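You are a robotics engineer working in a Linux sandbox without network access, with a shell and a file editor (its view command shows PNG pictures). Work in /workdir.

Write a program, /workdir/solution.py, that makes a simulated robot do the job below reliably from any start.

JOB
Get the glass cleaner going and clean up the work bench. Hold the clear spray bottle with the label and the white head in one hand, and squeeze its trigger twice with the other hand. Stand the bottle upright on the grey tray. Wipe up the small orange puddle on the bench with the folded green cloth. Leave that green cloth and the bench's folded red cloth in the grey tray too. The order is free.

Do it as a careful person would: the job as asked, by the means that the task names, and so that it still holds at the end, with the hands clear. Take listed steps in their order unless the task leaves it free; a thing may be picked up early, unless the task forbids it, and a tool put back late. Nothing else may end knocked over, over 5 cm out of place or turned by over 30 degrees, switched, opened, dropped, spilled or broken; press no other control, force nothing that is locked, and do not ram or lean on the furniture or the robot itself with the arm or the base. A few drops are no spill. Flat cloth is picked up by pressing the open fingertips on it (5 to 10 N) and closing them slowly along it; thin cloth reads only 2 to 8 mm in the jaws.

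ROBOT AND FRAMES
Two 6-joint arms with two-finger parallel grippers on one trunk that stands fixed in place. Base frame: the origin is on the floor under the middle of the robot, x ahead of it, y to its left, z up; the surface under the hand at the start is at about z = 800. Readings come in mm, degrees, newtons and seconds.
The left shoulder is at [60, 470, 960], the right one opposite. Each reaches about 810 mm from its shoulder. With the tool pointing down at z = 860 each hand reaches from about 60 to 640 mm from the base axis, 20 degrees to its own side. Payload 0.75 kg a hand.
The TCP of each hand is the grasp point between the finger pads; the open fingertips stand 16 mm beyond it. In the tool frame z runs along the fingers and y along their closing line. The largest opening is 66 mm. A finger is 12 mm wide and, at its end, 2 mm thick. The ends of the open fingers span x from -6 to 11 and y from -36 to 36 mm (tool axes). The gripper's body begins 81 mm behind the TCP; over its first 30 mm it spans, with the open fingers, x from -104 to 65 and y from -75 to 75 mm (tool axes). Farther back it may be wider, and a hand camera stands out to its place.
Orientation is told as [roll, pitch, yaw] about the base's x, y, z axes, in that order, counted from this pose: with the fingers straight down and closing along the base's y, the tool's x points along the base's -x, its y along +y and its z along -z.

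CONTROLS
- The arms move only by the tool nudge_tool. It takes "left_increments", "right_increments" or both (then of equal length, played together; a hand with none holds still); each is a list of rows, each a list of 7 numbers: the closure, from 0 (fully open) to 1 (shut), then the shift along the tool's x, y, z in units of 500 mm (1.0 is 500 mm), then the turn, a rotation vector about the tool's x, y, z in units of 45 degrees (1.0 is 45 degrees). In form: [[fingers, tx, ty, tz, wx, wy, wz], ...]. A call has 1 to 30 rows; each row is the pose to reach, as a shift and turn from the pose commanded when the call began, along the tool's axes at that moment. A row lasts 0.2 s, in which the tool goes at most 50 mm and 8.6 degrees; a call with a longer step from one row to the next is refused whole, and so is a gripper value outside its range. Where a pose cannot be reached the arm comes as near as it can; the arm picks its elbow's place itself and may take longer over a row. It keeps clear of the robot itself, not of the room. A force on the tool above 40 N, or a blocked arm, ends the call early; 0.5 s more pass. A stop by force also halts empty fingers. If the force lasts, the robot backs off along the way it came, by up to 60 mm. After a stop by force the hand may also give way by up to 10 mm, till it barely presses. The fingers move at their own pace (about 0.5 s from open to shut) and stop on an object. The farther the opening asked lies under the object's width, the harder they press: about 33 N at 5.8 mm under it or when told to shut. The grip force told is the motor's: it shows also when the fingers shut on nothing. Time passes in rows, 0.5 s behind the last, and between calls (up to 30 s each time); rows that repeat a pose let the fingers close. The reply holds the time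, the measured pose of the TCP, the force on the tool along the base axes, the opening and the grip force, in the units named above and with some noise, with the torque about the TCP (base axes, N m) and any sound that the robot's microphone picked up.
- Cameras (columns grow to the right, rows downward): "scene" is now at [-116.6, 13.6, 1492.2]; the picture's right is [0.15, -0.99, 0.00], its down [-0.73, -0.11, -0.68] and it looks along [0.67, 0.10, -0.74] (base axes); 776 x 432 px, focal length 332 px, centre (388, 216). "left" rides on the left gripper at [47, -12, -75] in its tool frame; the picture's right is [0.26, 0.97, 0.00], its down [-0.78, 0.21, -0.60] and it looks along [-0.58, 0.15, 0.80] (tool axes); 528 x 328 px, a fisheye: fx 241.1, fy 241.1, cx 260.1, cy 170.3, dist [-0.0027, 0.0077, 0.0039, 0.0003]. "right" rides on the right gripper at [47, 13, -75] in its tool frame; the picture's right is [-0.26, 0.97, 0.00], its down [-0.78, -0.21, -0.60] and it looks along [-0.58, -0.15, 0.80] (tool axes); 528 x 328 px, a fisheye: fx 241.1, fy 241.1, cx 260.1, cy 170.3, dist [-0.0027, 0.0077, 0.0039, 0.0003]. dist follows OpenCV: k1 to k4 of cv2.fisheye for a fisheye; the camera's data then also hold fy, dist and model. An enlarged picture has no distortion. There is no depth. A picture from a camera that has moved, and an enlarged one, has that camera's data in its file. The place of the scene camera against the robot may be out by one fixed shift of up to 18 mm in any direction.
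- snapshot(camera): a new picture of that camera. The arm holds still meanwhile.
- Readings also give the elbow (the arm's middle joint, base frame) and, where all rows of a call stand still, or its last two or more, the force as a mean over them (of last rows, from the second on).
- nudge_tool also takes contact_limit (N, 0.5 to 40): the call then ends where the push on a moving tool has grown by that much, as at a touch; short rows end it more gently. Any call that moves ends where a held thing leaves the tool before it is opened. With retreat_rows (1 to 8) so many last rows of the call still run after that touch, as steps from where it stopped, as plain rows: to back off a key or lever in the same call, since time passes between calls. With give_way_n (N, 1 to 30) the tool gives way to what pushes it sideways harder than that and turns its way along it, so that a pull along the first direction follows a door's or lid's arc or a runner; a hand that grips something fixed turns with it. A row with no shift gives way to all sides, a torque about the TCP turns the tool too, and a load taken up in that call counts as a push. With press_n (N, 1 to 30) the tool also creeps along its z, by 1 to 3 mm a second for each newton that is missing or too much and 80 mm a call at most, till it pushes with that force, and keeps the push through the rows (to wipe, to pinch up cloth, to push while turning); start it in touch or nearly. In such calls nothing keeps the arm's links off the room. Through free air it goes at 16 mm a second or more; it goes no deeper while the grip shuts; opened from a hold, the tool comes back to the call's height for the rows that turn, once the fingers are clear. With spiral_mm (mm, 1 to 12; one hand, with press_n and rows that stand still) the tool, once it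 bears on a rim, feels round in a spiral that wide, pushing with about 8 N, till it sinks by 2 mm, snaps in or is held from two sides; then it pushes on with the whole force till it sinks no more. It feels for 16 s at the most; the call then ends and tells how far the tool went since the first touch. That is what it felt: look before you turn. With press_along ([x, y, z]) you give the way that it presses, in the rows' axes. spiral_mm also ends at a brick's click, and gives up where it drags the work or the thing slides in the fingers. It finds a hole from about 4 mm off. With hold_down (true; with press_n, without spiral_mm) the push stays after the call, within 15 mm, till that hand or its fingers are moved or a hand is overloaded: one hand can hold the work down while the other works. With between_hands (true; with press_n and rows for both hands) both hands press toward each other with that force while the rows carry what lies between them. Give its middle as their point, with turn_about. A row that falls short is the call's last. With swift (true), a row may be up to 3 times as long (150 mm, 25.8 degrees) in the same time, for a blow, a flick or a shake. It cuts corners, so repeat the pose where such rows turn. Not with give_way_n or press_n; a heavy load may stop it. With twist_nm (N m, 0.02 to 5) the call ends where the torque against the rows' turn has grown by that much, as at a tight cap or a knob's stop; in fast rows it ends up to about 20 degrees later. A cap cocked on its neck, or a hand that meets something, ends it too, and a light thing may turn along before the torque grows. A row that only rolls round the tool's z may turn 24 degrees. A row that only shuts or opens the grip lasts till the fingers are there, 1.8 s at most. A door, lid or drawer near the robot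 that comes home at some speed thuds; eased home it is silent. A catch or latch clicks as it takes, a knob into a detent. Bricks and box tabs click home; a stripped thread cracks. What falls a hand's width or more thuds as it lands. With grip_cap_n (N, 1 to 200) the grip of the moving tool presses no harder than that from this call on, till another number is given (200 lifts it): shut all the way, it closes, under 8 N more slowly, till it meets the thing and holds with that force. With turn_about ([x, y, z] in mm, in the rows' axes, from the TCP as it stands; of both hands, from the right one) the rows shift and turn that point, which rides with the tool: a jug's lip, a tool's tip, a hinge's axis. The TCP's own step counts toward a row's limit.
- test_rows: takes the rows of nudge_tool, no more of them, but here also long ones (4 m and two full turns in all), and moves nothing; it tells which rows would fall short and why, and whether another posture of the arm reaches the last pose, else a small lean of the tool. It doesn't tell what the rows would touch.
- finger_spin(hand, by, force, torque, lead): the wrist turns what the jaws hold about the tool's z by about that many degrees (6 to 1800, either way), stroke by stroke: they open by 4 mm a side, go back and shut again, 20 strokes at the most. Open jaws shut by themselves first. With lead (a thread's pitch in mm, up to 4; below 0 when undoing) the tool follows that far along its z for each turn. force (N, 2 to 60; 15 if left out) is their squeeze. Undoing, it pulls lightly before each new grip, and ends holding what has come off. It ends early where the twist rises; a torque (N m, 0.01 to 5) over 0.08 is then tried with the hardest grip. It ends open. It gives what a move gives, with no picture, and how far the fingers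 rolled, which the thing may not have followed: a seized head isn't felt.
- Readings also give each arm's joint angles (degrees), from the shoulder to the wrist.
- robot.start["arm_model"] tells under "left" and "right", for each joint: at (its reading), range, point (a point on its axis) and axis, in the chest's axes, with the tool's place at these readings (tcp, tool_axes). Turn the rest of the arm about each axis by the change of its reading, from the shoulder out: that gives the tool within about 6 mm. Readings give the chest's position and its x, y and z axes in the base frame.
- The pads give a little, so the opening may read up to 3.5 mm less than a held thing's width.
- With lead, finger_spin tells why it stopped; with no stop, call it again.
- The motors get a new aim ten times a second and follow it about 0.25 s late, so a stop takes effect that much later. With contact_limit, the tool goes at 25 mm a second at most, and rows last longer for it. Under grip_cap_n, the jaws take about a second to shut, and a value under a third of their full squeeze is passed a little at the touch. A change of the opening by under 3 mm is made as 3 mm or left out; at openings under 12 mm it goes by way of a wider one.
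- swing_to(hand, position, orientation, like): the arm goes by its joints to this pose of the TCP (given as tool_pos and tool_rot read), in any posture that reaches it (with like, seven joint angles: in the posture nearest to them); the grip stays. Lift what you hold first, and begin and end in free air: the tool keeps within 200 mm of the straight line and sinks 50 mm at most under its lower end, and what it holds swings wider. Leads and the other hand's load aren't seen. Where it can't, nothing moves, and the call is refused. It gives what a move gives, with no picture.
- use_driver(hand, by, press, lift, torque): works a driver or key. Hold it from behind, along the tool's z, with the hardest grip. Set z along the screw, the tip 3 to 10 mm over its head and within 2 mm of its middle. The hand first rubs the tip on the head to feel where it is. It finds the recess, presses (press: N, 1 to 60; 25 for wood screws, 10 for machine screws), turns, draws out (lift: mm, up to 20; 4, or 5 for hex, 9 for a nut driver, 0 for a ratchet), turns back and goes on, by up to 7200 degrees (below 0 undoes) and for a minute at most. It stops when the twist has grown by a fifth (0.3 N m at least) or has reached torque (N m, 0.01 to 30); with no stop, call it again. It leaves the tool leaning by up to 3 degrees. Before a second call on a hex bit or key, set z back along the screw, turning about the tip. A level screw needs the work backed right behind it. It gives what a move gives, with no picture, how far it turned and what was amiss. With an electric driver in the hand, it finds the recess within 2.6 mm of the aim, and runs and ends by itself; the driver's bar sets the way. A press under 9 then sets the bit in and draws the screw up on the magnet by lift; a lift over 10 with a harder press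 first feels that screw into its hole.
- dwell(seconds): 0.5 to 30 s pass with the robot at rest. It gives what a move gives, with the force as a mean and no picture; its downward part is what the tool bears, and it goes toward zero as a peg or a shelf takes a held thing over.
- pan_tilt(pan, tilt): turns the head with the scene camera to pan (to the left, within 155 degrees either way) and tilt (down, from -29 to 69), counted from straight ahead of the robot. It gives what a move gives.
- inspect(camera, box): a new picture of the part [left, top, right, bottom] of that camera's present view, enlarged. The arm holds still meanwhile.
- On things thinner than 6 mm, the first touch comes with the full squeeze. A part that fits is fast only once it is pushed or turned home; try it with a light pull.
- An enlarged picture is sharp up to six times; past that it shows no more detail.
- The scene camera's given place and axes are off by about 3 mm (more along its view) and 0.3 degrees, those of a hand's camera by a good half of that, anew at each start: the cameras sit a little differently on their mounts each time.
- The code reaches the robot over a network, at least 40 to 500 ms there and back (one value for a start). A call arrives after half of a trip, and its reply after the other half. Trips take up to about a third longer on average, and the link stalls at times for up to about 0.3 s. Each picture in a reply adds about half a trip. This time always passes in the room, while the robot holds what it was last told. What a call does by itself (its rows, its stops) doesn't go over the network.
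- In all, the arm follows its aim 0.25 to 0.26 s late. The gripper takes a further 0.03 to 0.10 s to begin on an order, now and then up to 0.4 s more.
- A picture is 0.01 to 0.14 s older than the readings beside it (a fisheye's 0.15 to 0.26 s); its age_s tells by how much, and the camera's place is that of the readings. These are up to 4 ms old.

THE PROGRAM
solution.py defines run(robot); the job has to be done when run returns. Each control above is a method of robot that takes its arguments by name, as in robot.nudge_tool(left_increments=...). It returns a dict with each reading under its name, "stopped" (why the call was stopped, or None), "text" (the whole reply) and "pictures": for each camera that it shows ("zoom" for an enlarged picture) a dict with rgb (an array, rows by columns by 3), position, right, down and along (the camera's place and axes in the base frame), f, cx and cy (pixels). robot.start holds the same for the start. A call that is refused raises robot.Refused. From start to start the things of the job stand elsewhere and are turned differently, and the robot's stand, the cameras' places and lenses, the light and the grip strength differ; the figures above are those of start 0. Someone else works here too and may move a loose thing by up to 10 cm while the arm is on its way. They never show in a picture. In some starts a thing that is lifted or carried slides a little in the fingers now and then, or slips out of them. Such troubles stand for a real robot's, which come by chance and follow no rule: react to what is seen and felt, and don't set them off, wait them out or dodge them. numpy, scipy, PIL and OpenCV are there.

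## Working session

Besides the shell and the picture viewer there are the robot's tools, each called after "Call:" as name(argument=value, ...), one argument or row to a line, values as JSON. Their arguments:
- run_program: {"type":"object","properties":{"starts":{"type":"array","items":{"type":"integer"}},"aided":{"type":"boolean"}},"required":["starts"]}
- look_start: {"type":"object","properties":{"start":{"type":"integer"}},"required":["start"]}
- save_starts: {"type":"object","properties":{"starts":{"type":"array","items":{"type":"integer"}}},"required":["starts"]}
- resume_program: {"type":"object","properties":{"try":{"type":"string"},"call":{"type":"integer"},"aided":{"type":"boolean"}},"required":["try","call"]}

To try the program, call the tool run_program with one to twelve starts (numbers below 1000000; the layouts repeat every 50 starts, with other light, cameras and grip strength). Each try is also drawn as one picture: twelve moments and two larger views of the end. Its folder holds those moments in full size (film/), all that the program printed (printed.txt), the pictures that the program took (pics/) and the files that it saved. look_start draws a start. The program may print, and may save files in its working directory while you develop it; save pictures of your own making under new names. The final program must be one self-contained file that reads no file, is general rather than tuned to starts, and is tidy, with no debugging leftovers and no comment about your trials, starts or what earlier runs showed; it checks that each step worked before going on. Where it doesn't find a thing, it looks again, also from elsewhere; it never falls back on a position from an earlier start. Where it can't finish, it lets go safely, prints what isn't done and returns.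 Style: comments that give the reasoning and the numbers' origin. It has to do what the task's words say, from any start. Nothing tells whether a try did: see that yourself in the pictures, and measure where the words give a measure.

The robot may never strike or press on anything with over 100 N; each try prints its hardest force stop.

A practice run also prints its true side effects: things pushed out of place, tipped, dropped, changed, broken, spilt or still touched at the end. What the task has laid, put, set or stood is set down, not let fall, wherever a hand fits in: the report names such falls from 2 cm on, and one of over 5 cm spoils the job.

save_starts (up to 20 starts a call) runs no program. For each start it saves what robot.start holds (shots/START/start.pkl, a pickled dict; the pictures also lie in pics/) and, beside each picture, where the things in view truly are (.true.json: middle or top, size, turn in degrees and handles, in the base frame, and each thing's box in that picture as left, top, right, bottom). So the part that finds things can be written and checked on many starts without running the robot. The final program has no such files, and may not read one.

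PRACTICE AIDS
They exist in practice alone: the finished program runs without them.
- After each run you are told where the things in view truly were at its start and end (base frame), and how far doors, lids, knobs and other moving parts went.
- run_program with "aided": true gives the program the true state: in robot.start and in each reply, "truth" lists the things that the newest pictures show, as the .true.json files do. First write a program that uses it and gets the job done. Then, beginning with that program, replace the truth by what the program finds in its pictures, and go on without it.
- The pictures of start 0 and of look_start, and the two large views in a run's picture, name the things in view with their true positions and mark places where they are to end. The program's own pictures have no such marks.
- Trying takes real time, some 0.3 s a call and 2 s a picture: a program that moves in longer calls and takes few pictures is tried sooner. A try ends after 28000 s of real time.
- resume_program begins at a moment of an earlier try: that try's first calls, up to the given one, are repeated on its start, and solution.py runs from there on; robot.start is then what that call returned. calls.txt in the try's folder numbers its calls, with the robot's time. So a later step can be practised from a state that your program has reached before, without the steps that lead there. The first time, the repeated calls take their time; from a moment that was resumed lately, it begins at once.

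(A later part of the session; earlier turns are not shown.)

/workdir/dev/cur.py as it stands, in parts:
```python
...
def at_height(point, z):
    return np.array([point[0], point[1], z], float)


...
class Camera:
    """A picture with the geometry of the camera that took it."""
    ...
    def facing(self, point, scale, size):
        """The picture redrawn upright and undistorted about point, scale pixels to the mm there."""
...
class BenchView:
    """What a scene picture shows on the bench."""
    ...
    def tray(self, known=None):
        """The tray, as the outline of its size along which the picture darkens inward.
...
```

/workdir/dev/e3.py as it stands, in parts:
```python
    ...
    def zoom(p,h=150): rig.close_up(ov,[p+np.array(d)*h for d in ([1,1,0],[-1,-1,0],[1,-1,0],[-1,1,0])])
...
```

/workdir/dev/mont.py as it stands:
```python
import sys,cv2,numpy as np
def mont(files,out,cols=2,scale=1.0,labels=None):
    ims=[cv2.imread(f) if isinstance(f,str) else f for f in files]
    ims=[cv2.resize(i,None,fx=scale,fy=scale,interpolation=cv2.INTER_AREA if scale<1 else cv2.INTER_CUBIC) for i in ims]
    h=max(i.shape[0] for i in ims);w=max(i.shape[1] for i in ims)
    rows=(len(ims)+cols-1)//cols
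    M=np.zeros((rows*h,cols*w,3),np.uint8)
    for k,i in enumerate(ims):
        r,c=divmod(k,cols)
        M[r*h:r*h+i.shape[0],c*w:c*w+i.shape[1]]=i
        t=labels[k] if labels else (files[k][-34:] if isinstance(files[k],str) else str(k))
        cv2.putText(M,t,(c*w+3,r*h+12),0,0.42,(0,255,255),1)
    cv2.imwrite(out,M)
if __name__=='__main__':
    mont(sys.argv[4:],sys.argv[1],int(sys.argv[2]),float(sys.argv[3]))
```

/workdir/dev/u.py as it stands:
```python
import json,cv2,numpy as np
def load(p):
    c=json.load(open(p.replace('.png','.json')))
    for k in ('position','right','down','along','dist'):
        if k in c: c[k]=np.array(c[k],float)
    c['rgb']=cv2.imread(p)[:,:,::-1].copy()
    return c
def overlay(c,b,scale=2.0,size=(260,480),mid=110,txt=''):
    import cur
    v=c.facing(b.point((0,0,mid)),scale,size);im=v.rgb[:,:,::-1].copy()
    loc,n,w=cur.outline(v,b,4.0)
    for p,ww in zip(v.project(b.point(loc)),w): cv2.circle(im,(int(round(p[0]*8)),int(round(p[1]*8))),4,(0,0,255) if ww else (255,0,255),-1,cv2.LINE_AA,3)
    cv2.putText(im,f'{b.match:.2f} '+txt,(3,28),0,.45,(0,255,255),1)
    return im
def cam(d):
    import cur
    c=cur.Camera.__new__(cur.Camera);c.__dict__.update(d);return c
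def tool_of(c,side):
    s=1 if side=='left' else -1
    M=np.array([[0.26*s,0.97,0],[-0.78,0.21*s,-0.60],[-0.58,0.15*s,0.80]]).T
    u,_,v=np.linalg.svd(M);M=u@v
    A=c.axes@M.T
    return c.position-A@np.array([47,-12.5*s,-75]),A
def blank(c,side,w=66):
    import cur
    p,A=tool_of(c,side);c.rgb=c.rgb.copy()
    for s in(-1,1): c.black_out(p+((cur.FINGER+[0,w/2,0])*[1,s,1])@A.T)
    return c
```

Call:
run_program(
  starts=[1,3,6,8],
  aided=true,
)

```text
start 1: the program ran to its end; ended at 270 s after 160 calls; force stops 0; side effects: none; picture: runs/008_start1/film.png
truly, at the start (base frame, mm): labelled spray bottle middle [480.0, -50.0, 882.0], turned -90.0 degrees; labelled spray trigger middle [480.0, -25.0, 974.0], turned to -0.0 degrees (shut 0.0, open 22.0); tray middle [347.0, 148.0, 808.0], turned -94.0 degrees; cleaning cloth middle [504.0, -203.0, 809.0], its own corners [[445.0, -104.0, 802.0], [444.0, -120.0, 807.0], [429.0, -119.0, 810.0], [454.0, -108.0, 816.0]], 29% lying open; cleaning cloth middle [569.0, 69.0, 806.0], its own corners [[516.0, 141.0, 802.0], [512.0, 130.0, 802.0], [512.0, 132.0, 806.0], [521.0, 139.0, 807.0]], 27% lying open; labelled spray head middle [480.0, -44.0, 906.0], turned -90.0 degrees; top left drawer middle [440.0, 335.0, 667.0], slid to 0.0 (shut 0.0, open 400.0)
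truly, at the end (base frame, mm): labelled spray bottle middle [281.0, 74.0, 886.0], turned -87.0 degrees; labelled spray trigger middle [279.0, 99.0, 978.0], turned to -0.0 degrees (shut 0.0, open 22.0); tray middle [347.0, 148.0, 808.0], turned -94.0 degrees; cleaning cloth middle [384.0, 160.0, 814.0], its own corners [[385.0, 210.0, 806.0], [335.0, 245.0, 806.0], [323.0, 249.0, 806.0], [349.0, 261.0, 819.0]], 27% lying open; cleaning cloth middle [330.0, 205.0, 832.0], its own corners [[293.0, 259.0, 805.0], [273.0, 246.0, 806.0], [269.0, 249.0, 808.0], [279.0, 255.0, 805.0]], 19% lying open; labelled spray head middle [280.0, 80.0, 910.0], turned -87.0 degrees
truly, parts that move: labelled spray trigger turns from 0 (shut) to 22 (open) degrees: -0 at the start, -0 to 22 on the way, -0 at the end; top left drawer slides from 0 (shut) to 400 (open) mm: 0 at the start, 0 to 0 on the way, 0 at the end; hand wash bottle pump slides from 0 (shut) to 13 (open) mm: -0 at the start, -0 to -0 on the way, -0 at the end; right cupboard door turns from 0 (shut) to 95 (open) degrees: 0 at the start, 0 to 0 on the way, 0 at the end; left cupboard door turns from 0 (shut) to 95 (open) degrees: 0 at the start, 0 to 0 on the way, 0 at the end; top right drawer slides from 0 (shut) to 400 (open) mm: 0 at the start, 0 to 0 on the way, 0 at the end
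All done.
real 1070

start 3: the program ran to its end; ended at 327 s after 188 calls; force stops 0; side effects: none; picture: runs/008_start3/film.png
truly, at the start (base frame, mm): labelled spray bottle middle [480.0, 100.0, 882.0], turned -90.0 degrees; labelled spray trigger middle [480.0, 125.0, 974.0], turned to -0.0 degrees (shut 0.0, open 22.0); tray middle [334.0, 257.0, 808.0], turned 2.0 degrees; cleaning cloth middle [504.0, -53.0, 809.0], its own corners [[445.0, 46.0, 802.0], [444.0, 30.0, 807.0], [429.0, 31.0, 810.0], [454.0, 42.0, 816.0]], 29% lying open; cleaning cloth middle [569.0, 219.0, 806.0], its own corners [[516.0, 291.0, 802.0], [512.0, 280.0, 802.0], [512.0, 282.0, 806.0], [521.0, 289.0, 807.0]], 27% lying open; labelled spray head middle [480.0, 106.0, 906.0], turned -90.0 degrees
truly, at the end (base frame, mm): labelled spray bottle middle [254.0, 194.0, 886.0], turned -84.0 degrees; labelled spray trigger middle [251.0, 219.0, 978.0], turned to -0.0 degrees (shut 0.0, open 22.0); tray middle [334.0, 257.0, 808.0], turned 2.0 degrees; cleaning cloth middle [350.0, 252.0, 815.0], its own corners [[331.0, 279.0, 806.0], [284.0, 324.0, 806.0], [273.0, 328.0, 808.0], [300.0, 341.0, 811.0]], 27% lying open; cleaning cloth middle [377.0, 294.0, 841.0], its own corners [[317.0, 302.0, 831.0], [325.0, 338.0, 830.0], [317.0, 340.0, 834.0], [322.0, 346.0, 831.0]], 19% lying open; labelled spray head middle [253.0, 200.0, 910.0], turned -84.0 degrees
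truly, parts that move: labelled spray trigger turns from 0 (shut) to 22 (open) degrees: -0 at the start, -0 to 22 on the way, -0 at the end; hand wash bottle pump slides from 0 (shut) to 13 (open) mm: -0 at the start, -0 to -0 on the way, -0 at the end; right cupboard door turns from 0 (shut) to 95 (open) degrees: 0 at the start, 0 to 0 on the way, 0 at the end; left cupboard door turns from 0 (shut) to 95 (open) degrees: 0 at the start, 0 to 0 on the way, 0 at the end; top right drawer slides from 0 (shut) to 400 (open) mm: 0 at the start, 0 to 0 on the way, 0 at the end; top left drawer slides from 0 (shut) to 400 (open) mm: 0 at the start, 0 to 0 on the way, 0 at the end
laying the green cloth in the tray: stopped in row 3 (left hand): the held thing left the tool; the commanded pose is now the measured one
laying the green cloth in the tray: the left hand met nothing below it
All done.
real 1292

start 6: the program ran to its end; ended at 300 s after 186 calls; force stops 0; side effects: none; picture: runs/008_start6/film.png
truly, at the start (base frame, mm): labelled spray bottle middle [480.0, 100.0, 882.0], turned -90.0 degrees; labelled spray trigger middle [480.0, 125.0, 974.0], turned to -0.0 degrees (shut 0.0, open 22.0); tray middle [308.0, 243.0, 808.0], turned 90.0 degrees; cleaning cloth middle [504.0, -53.0, 809.0], its own corners [[445.0, 46.0, 802.0], [444.0, 30.0, 807.0], [429.0, 31.0, 810.0], [454.0, 42.0, 816.0]], 29% lying open; cleaning cloth middle [569.0, 219.0, 806.0], its own corners [[516.0, 291.0, 802.0], [512.0, 280.0, 802.0], [512.0, 282.0, 806.0], [521.0, 289.0, 807.0]], 27% lying open; labelled spray head middle [480.0, 106.0, 906.0], turned -90.0 degrees
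truly, at the end (base frame, mm): labelled spray bottle middle [256.0, 150.0, 886.0], turned -85.0 degrees; labelled spray trigger middle [254.0, 175.0, 978.0], turned to -0.0 degrees (shut 0.0, open 22.0); tray middle [308.0, 243.0, 808.0], turned 90.0 degrees; cleaning cloth middle [283.0, 265.0, 820.0], its own corners [[270.0, 239.0, 806.0], [218.0, 218.0, 806.0], [216.0, 204.0, 806.0], [212.0, 230.0, 814.0]], 24% lying open; cleaning cloth middle [327.0, 299.0, 838.0], its own corners [[266.0, 305.0, 825.0], [263.0, 307.0, 828.0], [264.0, 320.0, 824.0], [282.0, 360.0, 806.0]], 19% lying open; labelled spray head middle [255.0, 156.0, 910.0], turned -85.0 degrees
truly, parts that move: labelled spray trigger turns from 0 (shut) to 22 (open) degrees: -0 at the start, -0 to 22 on the way, -0 at the end; hand wash bottle pump slides from 0 (shut) to 13 (open) mm: -0 at the start, -0 to -0 on the way, -0 at the end; right cupboard door turns from 0 (shut) to 95 (open) degrees: 0 at the start, 0 to 0 on the way, 0 at the end; left cupboard door turns from 0 (shut) to 95 (open) degrees: 0 at the start, 0 to 0 on the way, 0 at the end; top right drawer slides from 0 (shut) to 400 (open) mm: 0 at the start, 0 to 0 on the way, 0 at the end; top left drawer slides from 0 (shut) to 400 (open) mm: 0 at the start, 0 to 0 on the way, 0 at the end
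laying the green cloth in the tray: the left hand met nothing below it
All done.
real 1198

start 8: the program ran to its end; ended at 264 s after 160 calls; force stops 0; side effects: none; picture: runs/008_start8/film.png
truly, at the start (base frame, mm): labelled spray bottle middle [480.0, -50.0, 882.0], turned -90.0 degrees; labelled spray trigger middle [480.0, -25.0, 974.0], turned to -0.0 degrees (shut 0.0, open 22.0); tray middle [333.0, 165.0, 808.0], turned 83.0 degrees; cleaning cloth middle [504.0, -203.0, 809.0], its own corners [[445.0, -104.0, 802.0], [444.0, -120.0, 807.0], [429.0, -119.0, 810.0], [454.0, -108.0, 816.0]], 29% lying open; cleaning cloth middle [569.0, 69.0, 806.0], its own corners [[516.0, 141.0, 802.0], [512.0, 130.0, 802.0], [512.0, 132.0, 806.0], [521.0, 139.0, 807.0]], 27% lying open; labelled spray head middle [480.0, -44.0, 906.0], turned -90.0 degrees; top left drawer middle [440.0, 335.0, 667.0], slid to 0.0 (shut 0.0, open 400.0)
truly, at the end (base frame, mm): labelled spray bottle middle [289.0, 88.0, 886.0], turned -87.0 degrees; labelled spray trigger middle [288.0, 113.0, 978.0], turned to -0.0 degrees (shut 0.0, open 22.0); tray middle [333.0, 165.0, 808.0], turned 83.0 degrees; cleaning cloth middle [335.0, 226.0, 817.0], its own corners [[259.0, 210.0, 806.0], [255.0, 176.0, 813.0], [246.0, 170.0, 818.0], [237.0, 198.0, 826.0]], 25% lying open; cleaning cloth middle [371.0, 182.0, 835.0], its own corners [[317.0, 235.0, 844.0], [309.0, 227.0, 844.0], [309.0, 229.0, 848.0], [317.0, 237.0, 850.0]], 21% lying open; labelled spray head middle [289.0, 94.0, 910.0], turned -87.0 degrees
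truly, parts that move: labelled spray trigger turns from 0 (shut) to 22 (open) degrees: -0 at the start, -0 to 22 on the way, -0 at the end; top left drawer slides from 0 (shut) to 400 (open) mm: 0 at the start, 0 to 0 on the way, 0 at the end; hand wash bottle pump slides from 0 (shut) to 13 (open) mm: -0 at the start, -0 to -0 on the way, -0 at the end; right cupboard door turns from 0 (shut) to 95 (open) degrees: 0 at the start, 0 to 0 on the way, 0 at the end; left cupboard door turns from 0 (shut) to 95 (open) degrees: 0 at the start, 0 to 0 on the way, 0 at the end; top right drawer slides from 0 (shut) to 400 (open) mm: 0 at the start, 0 to 0 on the way, 0 at the end
All done.
real 1082
```

```bash
cd /workdir && wc -l src/*.py | tail -12; ls runs/008_start3/film | tail -4; cat > dev/ends.py <<'E'
import sys,glob,pickle; sys.path.insert(0,'dev')
from cur import *
from u import *
from mont import mont
ims=[];lab=[]
for d in sys.argv[1:]:
    Z=[Camera(load(f)) for f in sorted(glob.glob(d+'/pics/*zoom.png'))[-4:]]
    c=[z for z in Z if z.focal<900][-1]
    T=BenchView(c).tray();m=T.middle if T else np.array([340,200,0.])
    v=c.facing(at_height(m+[20,-130,0],830),0.85,(520,300));ims.append(v.rgb[:,:,::-1].copy());lab.append(d[5:])
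mont(ims,'tmp/a.png',3 if len(ims)>4 else 2,1,lab)
E
python3 dev/ends.py runs/008_start*; grep -vE "inspect|snapsho|afar|pan_til" runs/008_start3/dev.txt | sed -n '1,95p' | cut -c1-175
```

```text
   24 src/p0_head.py
  149 src/p1_geom.py
  248 src/p2_motion.py
   48 src/p3_camera.py
  221 src/p4_bottle.py
  198 src/p5_bench.py
  109 src/p6_plan.py
  132 src/p7_cloth.py
  184 src/p8_hold.py
  223 src/p9_job.py
 1536 total
08_203s.png
09_242s.png
10_287s.png
11_327s.png
  #1 swing_t  t1.7 r2 L0 [243.4, 507.4, 1076.8] [0, 1, 0] F[11, 1, 5] w66.1  
  #2 nudge_t  t2.9 r1 L2 [240.2, 509.2, 1079.1] [0, 0, 0] F[11, 2, 5] w66.1  
  #3 nudge_t  t4.6 r2 R5 [342.8, -47.4, 1101.1] [8, -5, 0] F[5, 6, -1] w66.1  
  #4 swing_t  t7.0 r2 R0 [241.3, -507.4, 1078.2] [0, 1, 0] F[9, 1, 8] w66.1  
  #5 nudge_t  t8.2 r1 R2 [240.7, -507.4, 1079.4] [0, 0, 0] F[9, 0, 7] w66.1  
  SURVEY tray (array([326., 248.]), 2) bottle (array([472.1,  94.3, 800. ]), 88) ('green', (array([496.7, -54.8]), np.float64(25156.0), 94, 0.0)) ('red', (array([561.6, 211.6]
> Job.wipe
> ClothHand.pinch 93.81407499313354
  #10 swing_t  t16.5 r2 R0 [481.0, -68.8, 1091.7] [10, -25, 0] F[-5, -6, 0] w66.1  
  #11 nudge_t  t18.9 r2 R8 [493.7, -54.6, 949.0] [1, -16, 3] F[4, 5, 7] w66.1  
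    cloth_offset [ 3.9 -8.7  0. ] (0.1s)
  #14 nudge_t  t22.8 r2 R5 [496.3, -65.4, 886.1] [-1, -15, 4] F[4, 5, 6] w66.1  
    cloth_offset [ 3.6 -8.6  0. ] (0.1s)
  #17 nudge_t  t26.5 r1 R3 [493.4, -65.1, 853.6] [0, -14, 3] F[-8, -6, 1] w66.1  
  #18 nudge_t  t28.3 r2 R5p [492.9, -64.8, 837.7] [0, -14, 4] F[4, 6, 6] w66.1  
  #19 nudge_t  t30.2 r9 R5p [494.0, -64.1, 826.4] [0, -14, 3] F[4, 6, 10] w65.7  
  #20 nudge_t  t32.0 r14 R5p [494.7, -63.6, 825.8] [0, -15, 4] F[-2, 0, 11] w65.7  
  #21 nudge_t  t35.8 r38 R5p [498.0, -63.7, 824.5] [1, -16, 3] F[13, 14, 14] w14.8  
> ClothHand.wipe
  #23 nudge_t  t40.3 r46 R9p [350.2, -19.7, 825.0] [1, -15, 3] F[-6, -17, 9] w14.8  
  #24 nudge_t  t47.3 r83 R30p [350.2, 2.3, 824.4] [0, -15, 3] F[-7, -19, 10] w14.4  
  #25 nudge_t  t53.0 r67 R25p [343.1, -69.0, 824.6] [2, -15, 3] F[5, 16, 13] w14.4  
  #26 nudge_t  t54.9 r21 R5p [344.8, -155.5, 825.1] [1, -15, 3] F[6, 15, 11] w14.4  
> ClothHand.slide_toward
  #28 nudge_t  t57.5 r27 R7p [332.7, -34.9, 824.9] [0, -15, 3] F[-6, -17, 9] w14.4  
> Job.clear_and_survey
  #29 nudge_t  t59.5 r19 R4 [330.5, -30.1, 825.3] [0, -15, 3] F[-1, -2, 10] w65.0  
  #30 nudge_t  t61.7 r9 R7 [303.5, -33.1, 912.7] [0, -14, 4] F[0, -2, -9] w65.7  
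  #31 nudge_t  t64.1 r2 R8 [293.9, -47.3, 1099.2] [21, -23, -3] F[3, 6, -3] w65.7  
  #32 swing_t  t66.6 r2 R0 [243.3, -507.9, 1077.7] [0, 0, 0] F[11, -1, 5] w65.7  
  #33 nudge_t  t67.8 r1 R2 [240.4, -506.7, 1079.6] [0, 0, 0] F[10, 0, 7] w65.7  
  SURVEY tray (array([326., 248.]), 2) bottle (array([472.1,  94.4, 800. ]), 88) ('green', (array([332. , -23.2]), np.float64(23900.0), 93, 0.0)) ('red', (array([561.6, 211.6]
> Job.tidy_cloth green
> ClothHand.pinch 182.93567323684692
  #38 swing_t  t75.0 r2 L0 [325.2, -7.5, 1085.0] [6, -12, -87] F[-10, 19, -9] w66.1  
  #39 nudge_t  t77.4 r2 L8 [329.6, -24.4, 945.2] [0, 0, -88] F[-6, 11, 0] w66.1  
    cloth_offset [ 3.1 -2.8  0. ] (0.0s)
  #42 nudge_t  t81.0 r1 L4 [331.5, -24.0, 884.8] [-1, 1, -87] F[0, 0, 6] w66.1  
    cloth_offset [ 5.3 -7.3  0. ] (0.0s)
  #45 nudge_t  t84.3 r1 L3 [335.5, -27.7, 858.8] [0, -5, -87] F[15, -27, -3] w66.1  
  #46 nudge_t  t86.1 r1 L5p [335.9, -28.1, 850.5] [0, -6, -87] F[10, -20, 0] w66.1  
  #47 nudge_t  t87.8 r5 L5p [336.4, -29.3, 843.2] [0, -6, -87] F[6, -11, 3] w66.1  
  #48 nudge_t  t89.6 r9 L5p [337.2, -30.6, 836.1] [1, -7, -87] F[2, -4, 6] w66.1  
  #49 nudge_t  t91.4 r8 L5p [338.1, -32.1, 828.0] [1, -8, -87] F[3, -6, 12] w65.7  
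  #50 nudge_t  t93.1 r15 L5p [338.3, -32.6, 827.5] [1, -8, -87] F[6, -8, 13] w65.7  
  #51 nudge_t  t95.6 r22 L5p [338.5, -34.3, 828.2] [1, -8, -87] F[9, -15, 4] w25.1 stopped in row 3 (left hand): the held thing left the tool; the commanded pose is now the me
! pinch: stopped in row 3 (left hand): the held thing left the tool; the commanded pose is now the measured one
! tidy_cloth: stopped in row 3 (left hand): the held thing left the tool; the commanded pose is now the measured one
> Job.clear_and_survey
  #52 nudge_t  t102.6 r40 L4 [339.1, -34.9, 829.8] [1, -9, -87] F[0, -1, 2] w65.7  
  #53 nudge_t  t104.8 r7 L7 [340.9, -21.7, 930.1] [2, -10, -88] F[1, -2, -8] w66.1  
  #54 nudge_t  t106.8 r1 L6 [336.5, -10.3, 1081.5] [10, -23, -89] F[4, -5, -4] w66.1  
  #55 swing_t  t109.2 r2 L0 [244.2, 507.2, 1077.3] [0, 0, 0] F[11, 2, 4] w66.1  
  #56 nudge_t  t110.3 r1 L2 [239.1, 509.3, 1077.5] [0, 0, 0] F[11, 2, 5] w66.1  
  SURVEY tray (array([326., 248.]), 2) bottle (array([472.1,  94.4, 800. ]), 87) ('green', (array([330.8, -29. ]), np.float64(24288.0), 93, 0.0)) ('red', (array([561.6, 211.6]
> Job.tidy_cloth green
> ClothHand.pinch 182.7702157497406
  #61 swing_t  t117.6 r2 L0 [323.1, -11.2, 1085.1] [6, -17, -88] F[-12, 21, -10] w66.1  
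  #62 nudge_t  t120.0 r2 L8 [330.0, -31.0, 941.6] [0, -5, -87] F[-8, 15, -2] w66.1  
    cloth_offset [ 4.8 -3.5  0. ] (0.0s)
  #65 nudge_t  t123.6 r1 L4 [334.9, -30.2, 890.3] [0, -5, -87] F[1, -4, 6] w66.1  
    cloth_offset [ 6.3 -7.   0. ] (0.0s)
  #68 nudge_t  t127.0 r1 L3 [336.4, -32.2, 860.4] [0, -5, -87] F[2, -5, 6] w66.1  
  #69 nudge_t  t128.8 r2 L5p [336.2, -32.2, 844.1] [0, -5, -87] F[2, -6, 6] w66.1  
  #70 nudge_t  t130.6 r7 L5p [336.4, -32.5, 830.6] [0, -5, -87] F[2, -3, 8] w66.1  
  #71 nudge_t  t132.3 r13 L5p [337.5, -34.1, 828.0] [0, -6, -87] F[3, -4, 12] w65.7  
  #72 nudge_t  t134.1 r13 L5p [337.5, -34.1, 827.5] [0, -6, -87] F[4, -8, 14] w65.7  
  #73 nudge_t  t138.0 r43 L5p [338.1, -35.0, 827.4] [0, -6, -87] F[-2, 3, 11] w14.4  
> ClothHand.lay_in_tray
  TRAY MOVED Tray(middle=array([306., 248.,   0.]), azimuth=4) {'name': 'tray', 'centre': [334.0, 257.0, 808.0], 'size': [255.0, 205.0, 16.0], 'yaw': 2.0, 'tilt': 0, 'foot_top
  #75 nudge_t  t141.5 r33 L6 [339.2, -32.5, 943.4] [1, -6, -87] F[0, 3, -9] w14.1  
  #76 nudge_t  t144.1 r23 L9 [350.2, 242.8, 933.5] [-1, -6, -87] F[12, -9, -2] w14.1  
  #78 nudge_t  t147.2 r30 L4 [351.4, 245.6, 874.8] [0, -6, -87] F[2, -1, 7] w14.1  
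  #79 nudge_t  t149.0 r18 L5p [351.9, 245.6, 868.3] [0, -6, -87] F[2, -1, 6] w14.1  
  #80 nudge_t  t150.7 r17 L5p [351.7, 245.6, 861.6] [0, -6, -87] F[2, -1, 7] w14.1  
  #81 nudge_t  t152.5 r14 L5p [351.7, 245.8, 856.0] [0, -6, -87] F[2, -1, 6] w14.1  
  #82 nudge_t  t154.2 r14 L5p [352.1, 245.3, 850.1] [0, -6, -87] F[1, -2, 8] w14.1  
  #83 nudge_t  t156.0 r14 L5p [351.6, 245.7, 844.9] [0, -6, -87] F[2, -1, 7] w14.1  
  #84 nudge_t  t157.8 r14 L5p [351.6, 245.3, 839.8] [0, -6, -87] F[2, -2, 8] w14.1  
  #85 nudge_t  t159.5 r19 L5p [351.9, 245.3, 835.1] [0, -6, -87] F[2, -1, 8] w14.1  
! lay_in_tray: the left hand met nothing below it
! tidy_cloth: the left hand met nothing below it
> Job.clear_and_survey
  #86 nudge_t  t161.9 r23 L4 [352.3, 245.8, 834.9] [0, -6, -87] F[2, 0, 0] w65.7  
  #87 nudge_t  t164.1 r8 L7 [353.2, 253.0, 927.5] [0, -6, -87] F[1, 0, -9] w65.7  
  #88 nudge_t  t166.7 r2 L9 [339.3, 265.8, 1079.8] [20, -19, -91] F[7, -3, -2] w65.7  
  #89 swing_t  t168.5 r1 L0 [243.6, 507.2, 1076.9] [0, 1, -1] F[11, 2, 6] w65.7  
  #90 nudge_t  t169.7 r1 L2 [240.1, 509.1, 1079.3] [0, 0, 0] F[11, 2, 5] w65.7  
  SURVEY tray (array([326., 248.]), 2) bottle (array([472.1,  94.3, 800. ]), 88) ('green', (array([350.7, 249.5]), np.float64(23900.0), 98, 1.0)) ('red', (array([561.6, 211.6]
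> Job.tidy_cloth red
> ClothHand.pinch 262.40535736083984
  #95 swing_t  t177.1 r2 L0 [546.6, 220.4, 1085.1] [-5, -13, -7] F[-23, 13, -12] w65.7  
  #96 nudge_t  t179.3 r2 L7 [562.1, 210.5, 947.4] [0, 0, -8] F[-28, 15, -6] w65.7  
    cloth_offset [9.  9.6 0. ] (0.0s)
  #99 nudge_t  t183.0 r1 L4 [570.7, 222.9, 895.4] [0, -6, -8] F[27, -15, 0] w65.7  
```

View /workdir/tmp/a.png

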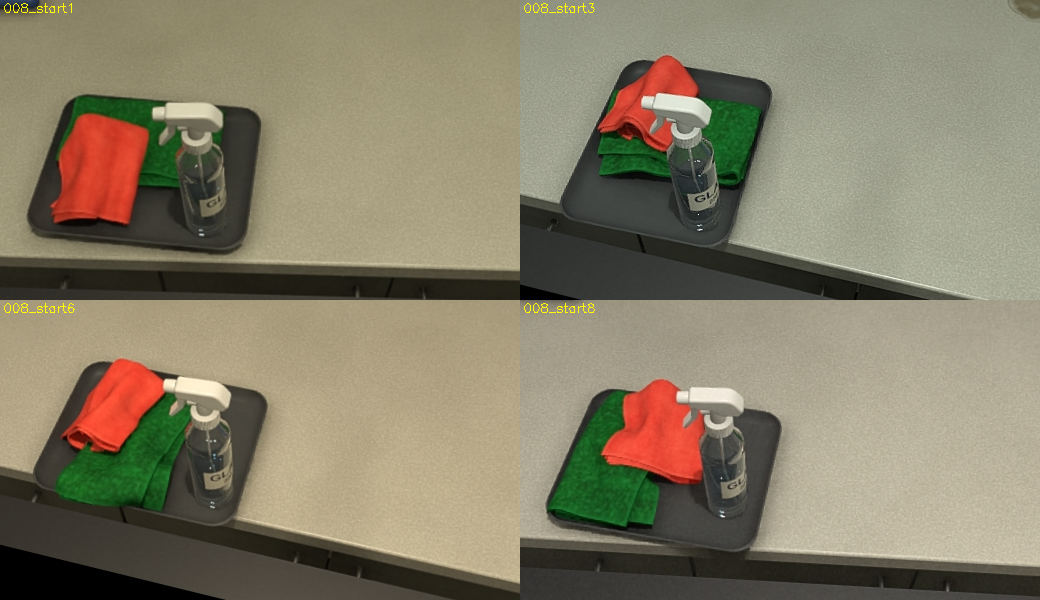

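```bash
cd /workdir && sed -n '/tidy_bottle/,$p' runs/008_start3/dev.txt | grep -vE "inspect|snapsho|pan_til" | cut -c1-140; grep -H -E "TRAY|^!" runs/008_start*/dev.txt | cut -c1-150
```

```text
> Job.tidy_bottle
> BottleHand.take 92.71014500655309
  #127 swing_t  t234.5 r3 R0 [467.3, -33.4, 1085.9] [-53, -71, 142] F[-16, -10, -2] w65.7  
  #128 nudge_t  t237.1 r2 R9 [475.3, -21.6, 909.8] [1, -70, 92] F[-5, -4, 4] w65.7  
    afar [476.1  95.6 800.1] 87 t1.8 m0.73 TRUE [480.0, 100.0, 882.0] 90.0 t0 -0.0
    bottle_from_hand [498.7 104.5 799.2] 92 t4.5 m0.68 TRUE [480.0, 100.0, 882.0] 90.0 t0 -0.0 (1.2s)
  #131 nudge_t  t242.4 r2 R7 [492.7, 35.0, 884.9] [-12, -70, 104] F[-18, -14, 4] w65.7  
  #132 nudge_t  t243.7 r1 R2 [494.2, 36.8, 888.8] [-13, -71, 105] F[-2, -2, -7] w65.7  
    bottle_from_hand [496.7  99.1 797.9] 88 t3.9 m0.75 TRUE [480.0, 100.0, 882.0] 90.0 t0 -0.0 (0.2s)
  #134 nudge_t  t245.8 r1 R4 [491.8, 63.9, 875.2] [-10, -68, 102] F[-19, -17, 5] w65.7  
  #135 nudge_t  t247.0 r1 R2 [492.0, 64.7, 876.3] [-10, -68, 102] F[16, 14, -8] w65.7  
    bottle_from_hand [495.5 101.7 798.1] 90 t3.9 m0.74 TRUE [480.0, 100.0, 882.0] 90.0 t0 -0.0 (0.2s)
  #137 nudge_t  t249.5 r2 R5 [489.3, 104.6, 860.5] [-11, -69, 103] F[-21, -20, 6] w65.7  
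  #138 nudge_t  t250.7 r1 R2 [490.3, 105.2, 862.0] [-10, -69, 102] F[-9, -10, 5] w65.7  
    bottle_from_hand [495.2 102.2 798.8] 92 t4.2 m0.72 TRUE [480.0, 100.0, 882.0] 90.0 t0 -0.0 (0.3s)
  #140 nudge_t  t253.4 r3 R4 [490.4, 105.5, 862.7] [-10, -70, 102] F[-6, -7, 4] w39.9  
    afar [472.9  96.  799.8] 89 t1.5 m0.72 TRUE [479.0, 100.0, 882.0] 91.0 t0 -0.0
  #142 nudge_t  t255.8 r3 R4 [487.7, 103.0, 887.9] [-8, -69, 101] F[22, 19, -10] w39.9  
    afar [471.9  90.6 824.7] 88 t1.8 m0.71 TRUE [476.0, 97.0, 907.0] 91.0 t1 -0.0
  #144 nudge_t  t257.6 r2 R2 [487.1, 101.1, 895.7] [-4, -69, 97] F[10, 10, -9] w39.9  
  #145 nudge_t  t258.9 r2 R2 [486.6, 101.6, 895.7] [-2, -70, 95] F[-18, -14, 3] w39.9  
    afar [468.8  90.1 832.1] 88 t0.4 m0.74 TRUE [476.0, 96.0, 915.0] 91.0 t3 -0.0
> BottleHand.present
  #147 nudge_t  t261.9 r4 R7 [484.4, 100.3, 891.9] [-3, -69, 73] F[13, 13, -11] w39.9  
    afar [465.9  93.5 829.9] 67 t1.0 m0.71 TRUE [472.0, 98.0, 914.0] 68.0 t2 -0.0
  #149 swing_t  t266.4 r6 L0 [367.8, 155.9, 1090.1] [-30, -80, 6] F[3, 1, 6] w66.1  
  #150 nudge_t  t268.1 r3 L5 [372.7, 143.8, 1026.4] [1, -74, -24] F[2, 0, 7] w66.1  
    bottle_from_hand [463.8 106.7 830.4] 70 t4.8 m0.81 TRUE [471.0, 98.0, 915.0] 68.0 t2 -0.0 (1.4s)
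  #152 nudge_t  t272.0 r5 L6 [422.8, 130.3, 1011.2] [3, -70, -23] F[-8, 9, 1] w66.1  
    bottle_from_hand [461.9 106.1 833.1] 72 t5.9 m0.80 TRUE [471.0, 98.0, 916.0] 68.0 t2 -0.0 (0.2s)
  #154 nudge_t  t274.2 r2 L4 [449.9, 119.1, 1002.5] [4, -69, -21] F[-9, 10, 1] w66.1  
  #155 nudge_t  t275.4 r2 L2 [451.6, 119.0, 1002.7] [4, -69, -21] F[-10, 10, 1] w66.1  
  #156 nudge_t  t276.6 r1 L2 [450.3, 117.4, 1013.2] [4, -70, -22] F[3, -2, -9] w66.1  
    bottle_from_hand [462.8 106.8 835.2] 70 t5.6 m0.79 TRUE [470.0, 98.0, 917.0] 68.0 t2 -0.0 (0.2s)
    bottle_from_hand [461.7 108.  834.9] 70 t6.0 m0.80 TRUE [470.0, 98.0, 918.0] 68.0 t2 -0.0 (0.2s)
  #159 nudge_t  t279.3 r3 L4 [479.8, 109.9, 994.7] [4, -69, -24] F[-10, 8, 2] w66.1  
    bottle_from_hand [467.6 106.3 835.1] 68 t4.0 m0.74 TRUE [470.0, 98.0, 918.0] 68.0 t2 -0.0 (0.2s)
  #161 nudge_t  t281.8 r3 L5 [477.7, 104.9, 995.1] [4, -69, -24] F[-8, 11, 3] w35.0  {'heard': 'click'}
  #162 nudge_t  t282.8 r2 L1 [477.9, 104.7, 995.2] [4, -69, -24] F[-5, 9, 4] w35.0  
  #163 nudge_t  t284.3 r2 L3 [480.1, 112.4, 996.7] [4, -69, -23] F[8, -13, -6] w66.1  
    squeeze True (7.4s)
    bottle_from_hand [468.  108.1 836. ] 68 t4.0 m0.74 TRUE [469.0, 98.0, 919.0] 68.0 t2 -0.0 (0.2s)
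  #165 nudge_t  t286.7 r3 L5 [477.3, 108.1, 997.4] [4, -69, -23] F[-6, 11, 3] w35.0  {'heard': 'click'}
  #166 nudge_t  t287.8 r2 L1 [477.4, 108.0, 997.6] [4, -69, -23] F[-6, 10, 3] w35.0  
  #167 nudge_t  t289.4 r2 L3 [479.1, 114.2, 995.2] [4, -69, -23] F[10, -14, -3] w66.1  
    squeeze True (7.7s)
  #168 nudge_t  t291.6 r3 L7 [398.5, 145.2, 1025.8] [4, -68, -23] F[10, -12, -4] w66.1  
  #169 nudge_t  t293.2 r2 L4 [390.0, 159.4, 1095.6] [-16, -75, -4] F[6, -6, -5] w66.1  
  #170 swing_t  t296.7 r4 L0 [241.1, 506.9, 1073.0] [0, 1, 0] F[4, 0, -6] w66.1  
  #171 nudge_t  t297.9 r1 L2 [240.5, 508.8, 1077.6] [0, 0, 0] F[2, 0, -8] w66.1  
> BottleHand.stand_in_tray
  #173 nudge_t  t304.1 r10 R21 [266.2, 200.7, 891.3] [-4, -68, 104] F[-10, -21, 3] w39.5  
    afar [249.2 181.4 837.3] 95 t1.3 m0.68 TRUE [257.0, 192.0, 913.0] 96.0 t3 -0.0
  #176 nudge_t  t307.5 r4 R4 [264.6, 201.5, 869.7] [-5, -68, 105] F[-8, -20, 6] w39.5  
  #177 nudge_t  t309.2 r3 R5p [265.8, 203.2, 864.6] [-6, -68, 106] F[-8, -19, 8] w39.5  
  #178 nudge_t  t311.0 r3 R5p [265.9, 203.6, 864.6] [-7, -68, 106] F[-7, -14, 9] w39.5  
    afar [252.6 188.  804. ] 95 t0.3 m0.77 TRUE [256.0, 195.0, 886.0] 96.0 t2 -0.0
> Job.clear_and_survey
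  #180 nudge_t  t313.6 r3 R4 [265.2, 203.1, 859.6] [-7, -68, 107] F[-8, -18, 6] w66.1  
  #181 nudge_t  t315.8 r1 R7 [278.0, 120.0, 902.2] [-6, -68, 106] F[8, 18, -7] w66.1  
  #182 nudge_t  t317.9 r1 R7 [270.4, 106.7, 1097.7] [-62, -74, 160] F[8, 15, -2] w66.1  
  #183 swing_t  t321.6 r3 R0 [243.4, -507.9, 1077.5] [0, 0, 0] F[10, -1, 6] w66.1  
  #184 nudge_t  t322.8 r1 R2 [240.8, -508.0, 1079.5] [0, 0, 0] F[9, -1, 7] w66.1  
    afar [249.3 186.8 804. ] 94 t0.4 m0.81 TRUE [254.0, 194.0, 886.0] 96.0 t0 -0.0
  SURVEY tray (array([324., 248.]), 2) bottle (array([249.3, 186.8, 804. ]), 94) ('green', (array([341.9, 227.5]), np.float64(10804.0), 99, 
runs/008_start3/dev.txt:! pinch: stopped in row 3 (left hand): the held thing left the tool; the commanded pose is now the measured one
runs/008_start3/dev.txt:! tidy_cloth: stopped in row 3 (left hand): the held thing left the tool; the commanded pose is now the measured one
runs/008_start3/dev.txt:  TRAY MOVED Tray(middle=array([306., 248.,   0.]), azimuth=4) {'name': 'tray', 'centre': [334.0, 257.0, 808.0], 'size': [255.
runs/008_start3/dev.txt:! lay_in_tray: the left hand met nothing below it
runs/008_start3/dev.txt:! tidy_cloth: the left hand met nothing below it
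runs/008_start6/dev.txt:  TRAY MOVED Tray(middle=array([394.,   0.,   0.]), azimuth=20) {'name': 'tray', 'centre': [308.0, 243.0, 808.0], 'size': [255
runs/008_start6/dev.txt:  TRAY MOVED Tray(middle=array([288., 236.,   0.]), azimuth=91) {'name': 'tray', 'centre': [308.0, 243.0, 808.0], 'size': [255
runs/008_start6/dev.txt:! lay_in_tray: the left hand met nothing below it
runs/008_start6/dev.txt:! tidy_cloth: the left hand met nothing below it
```

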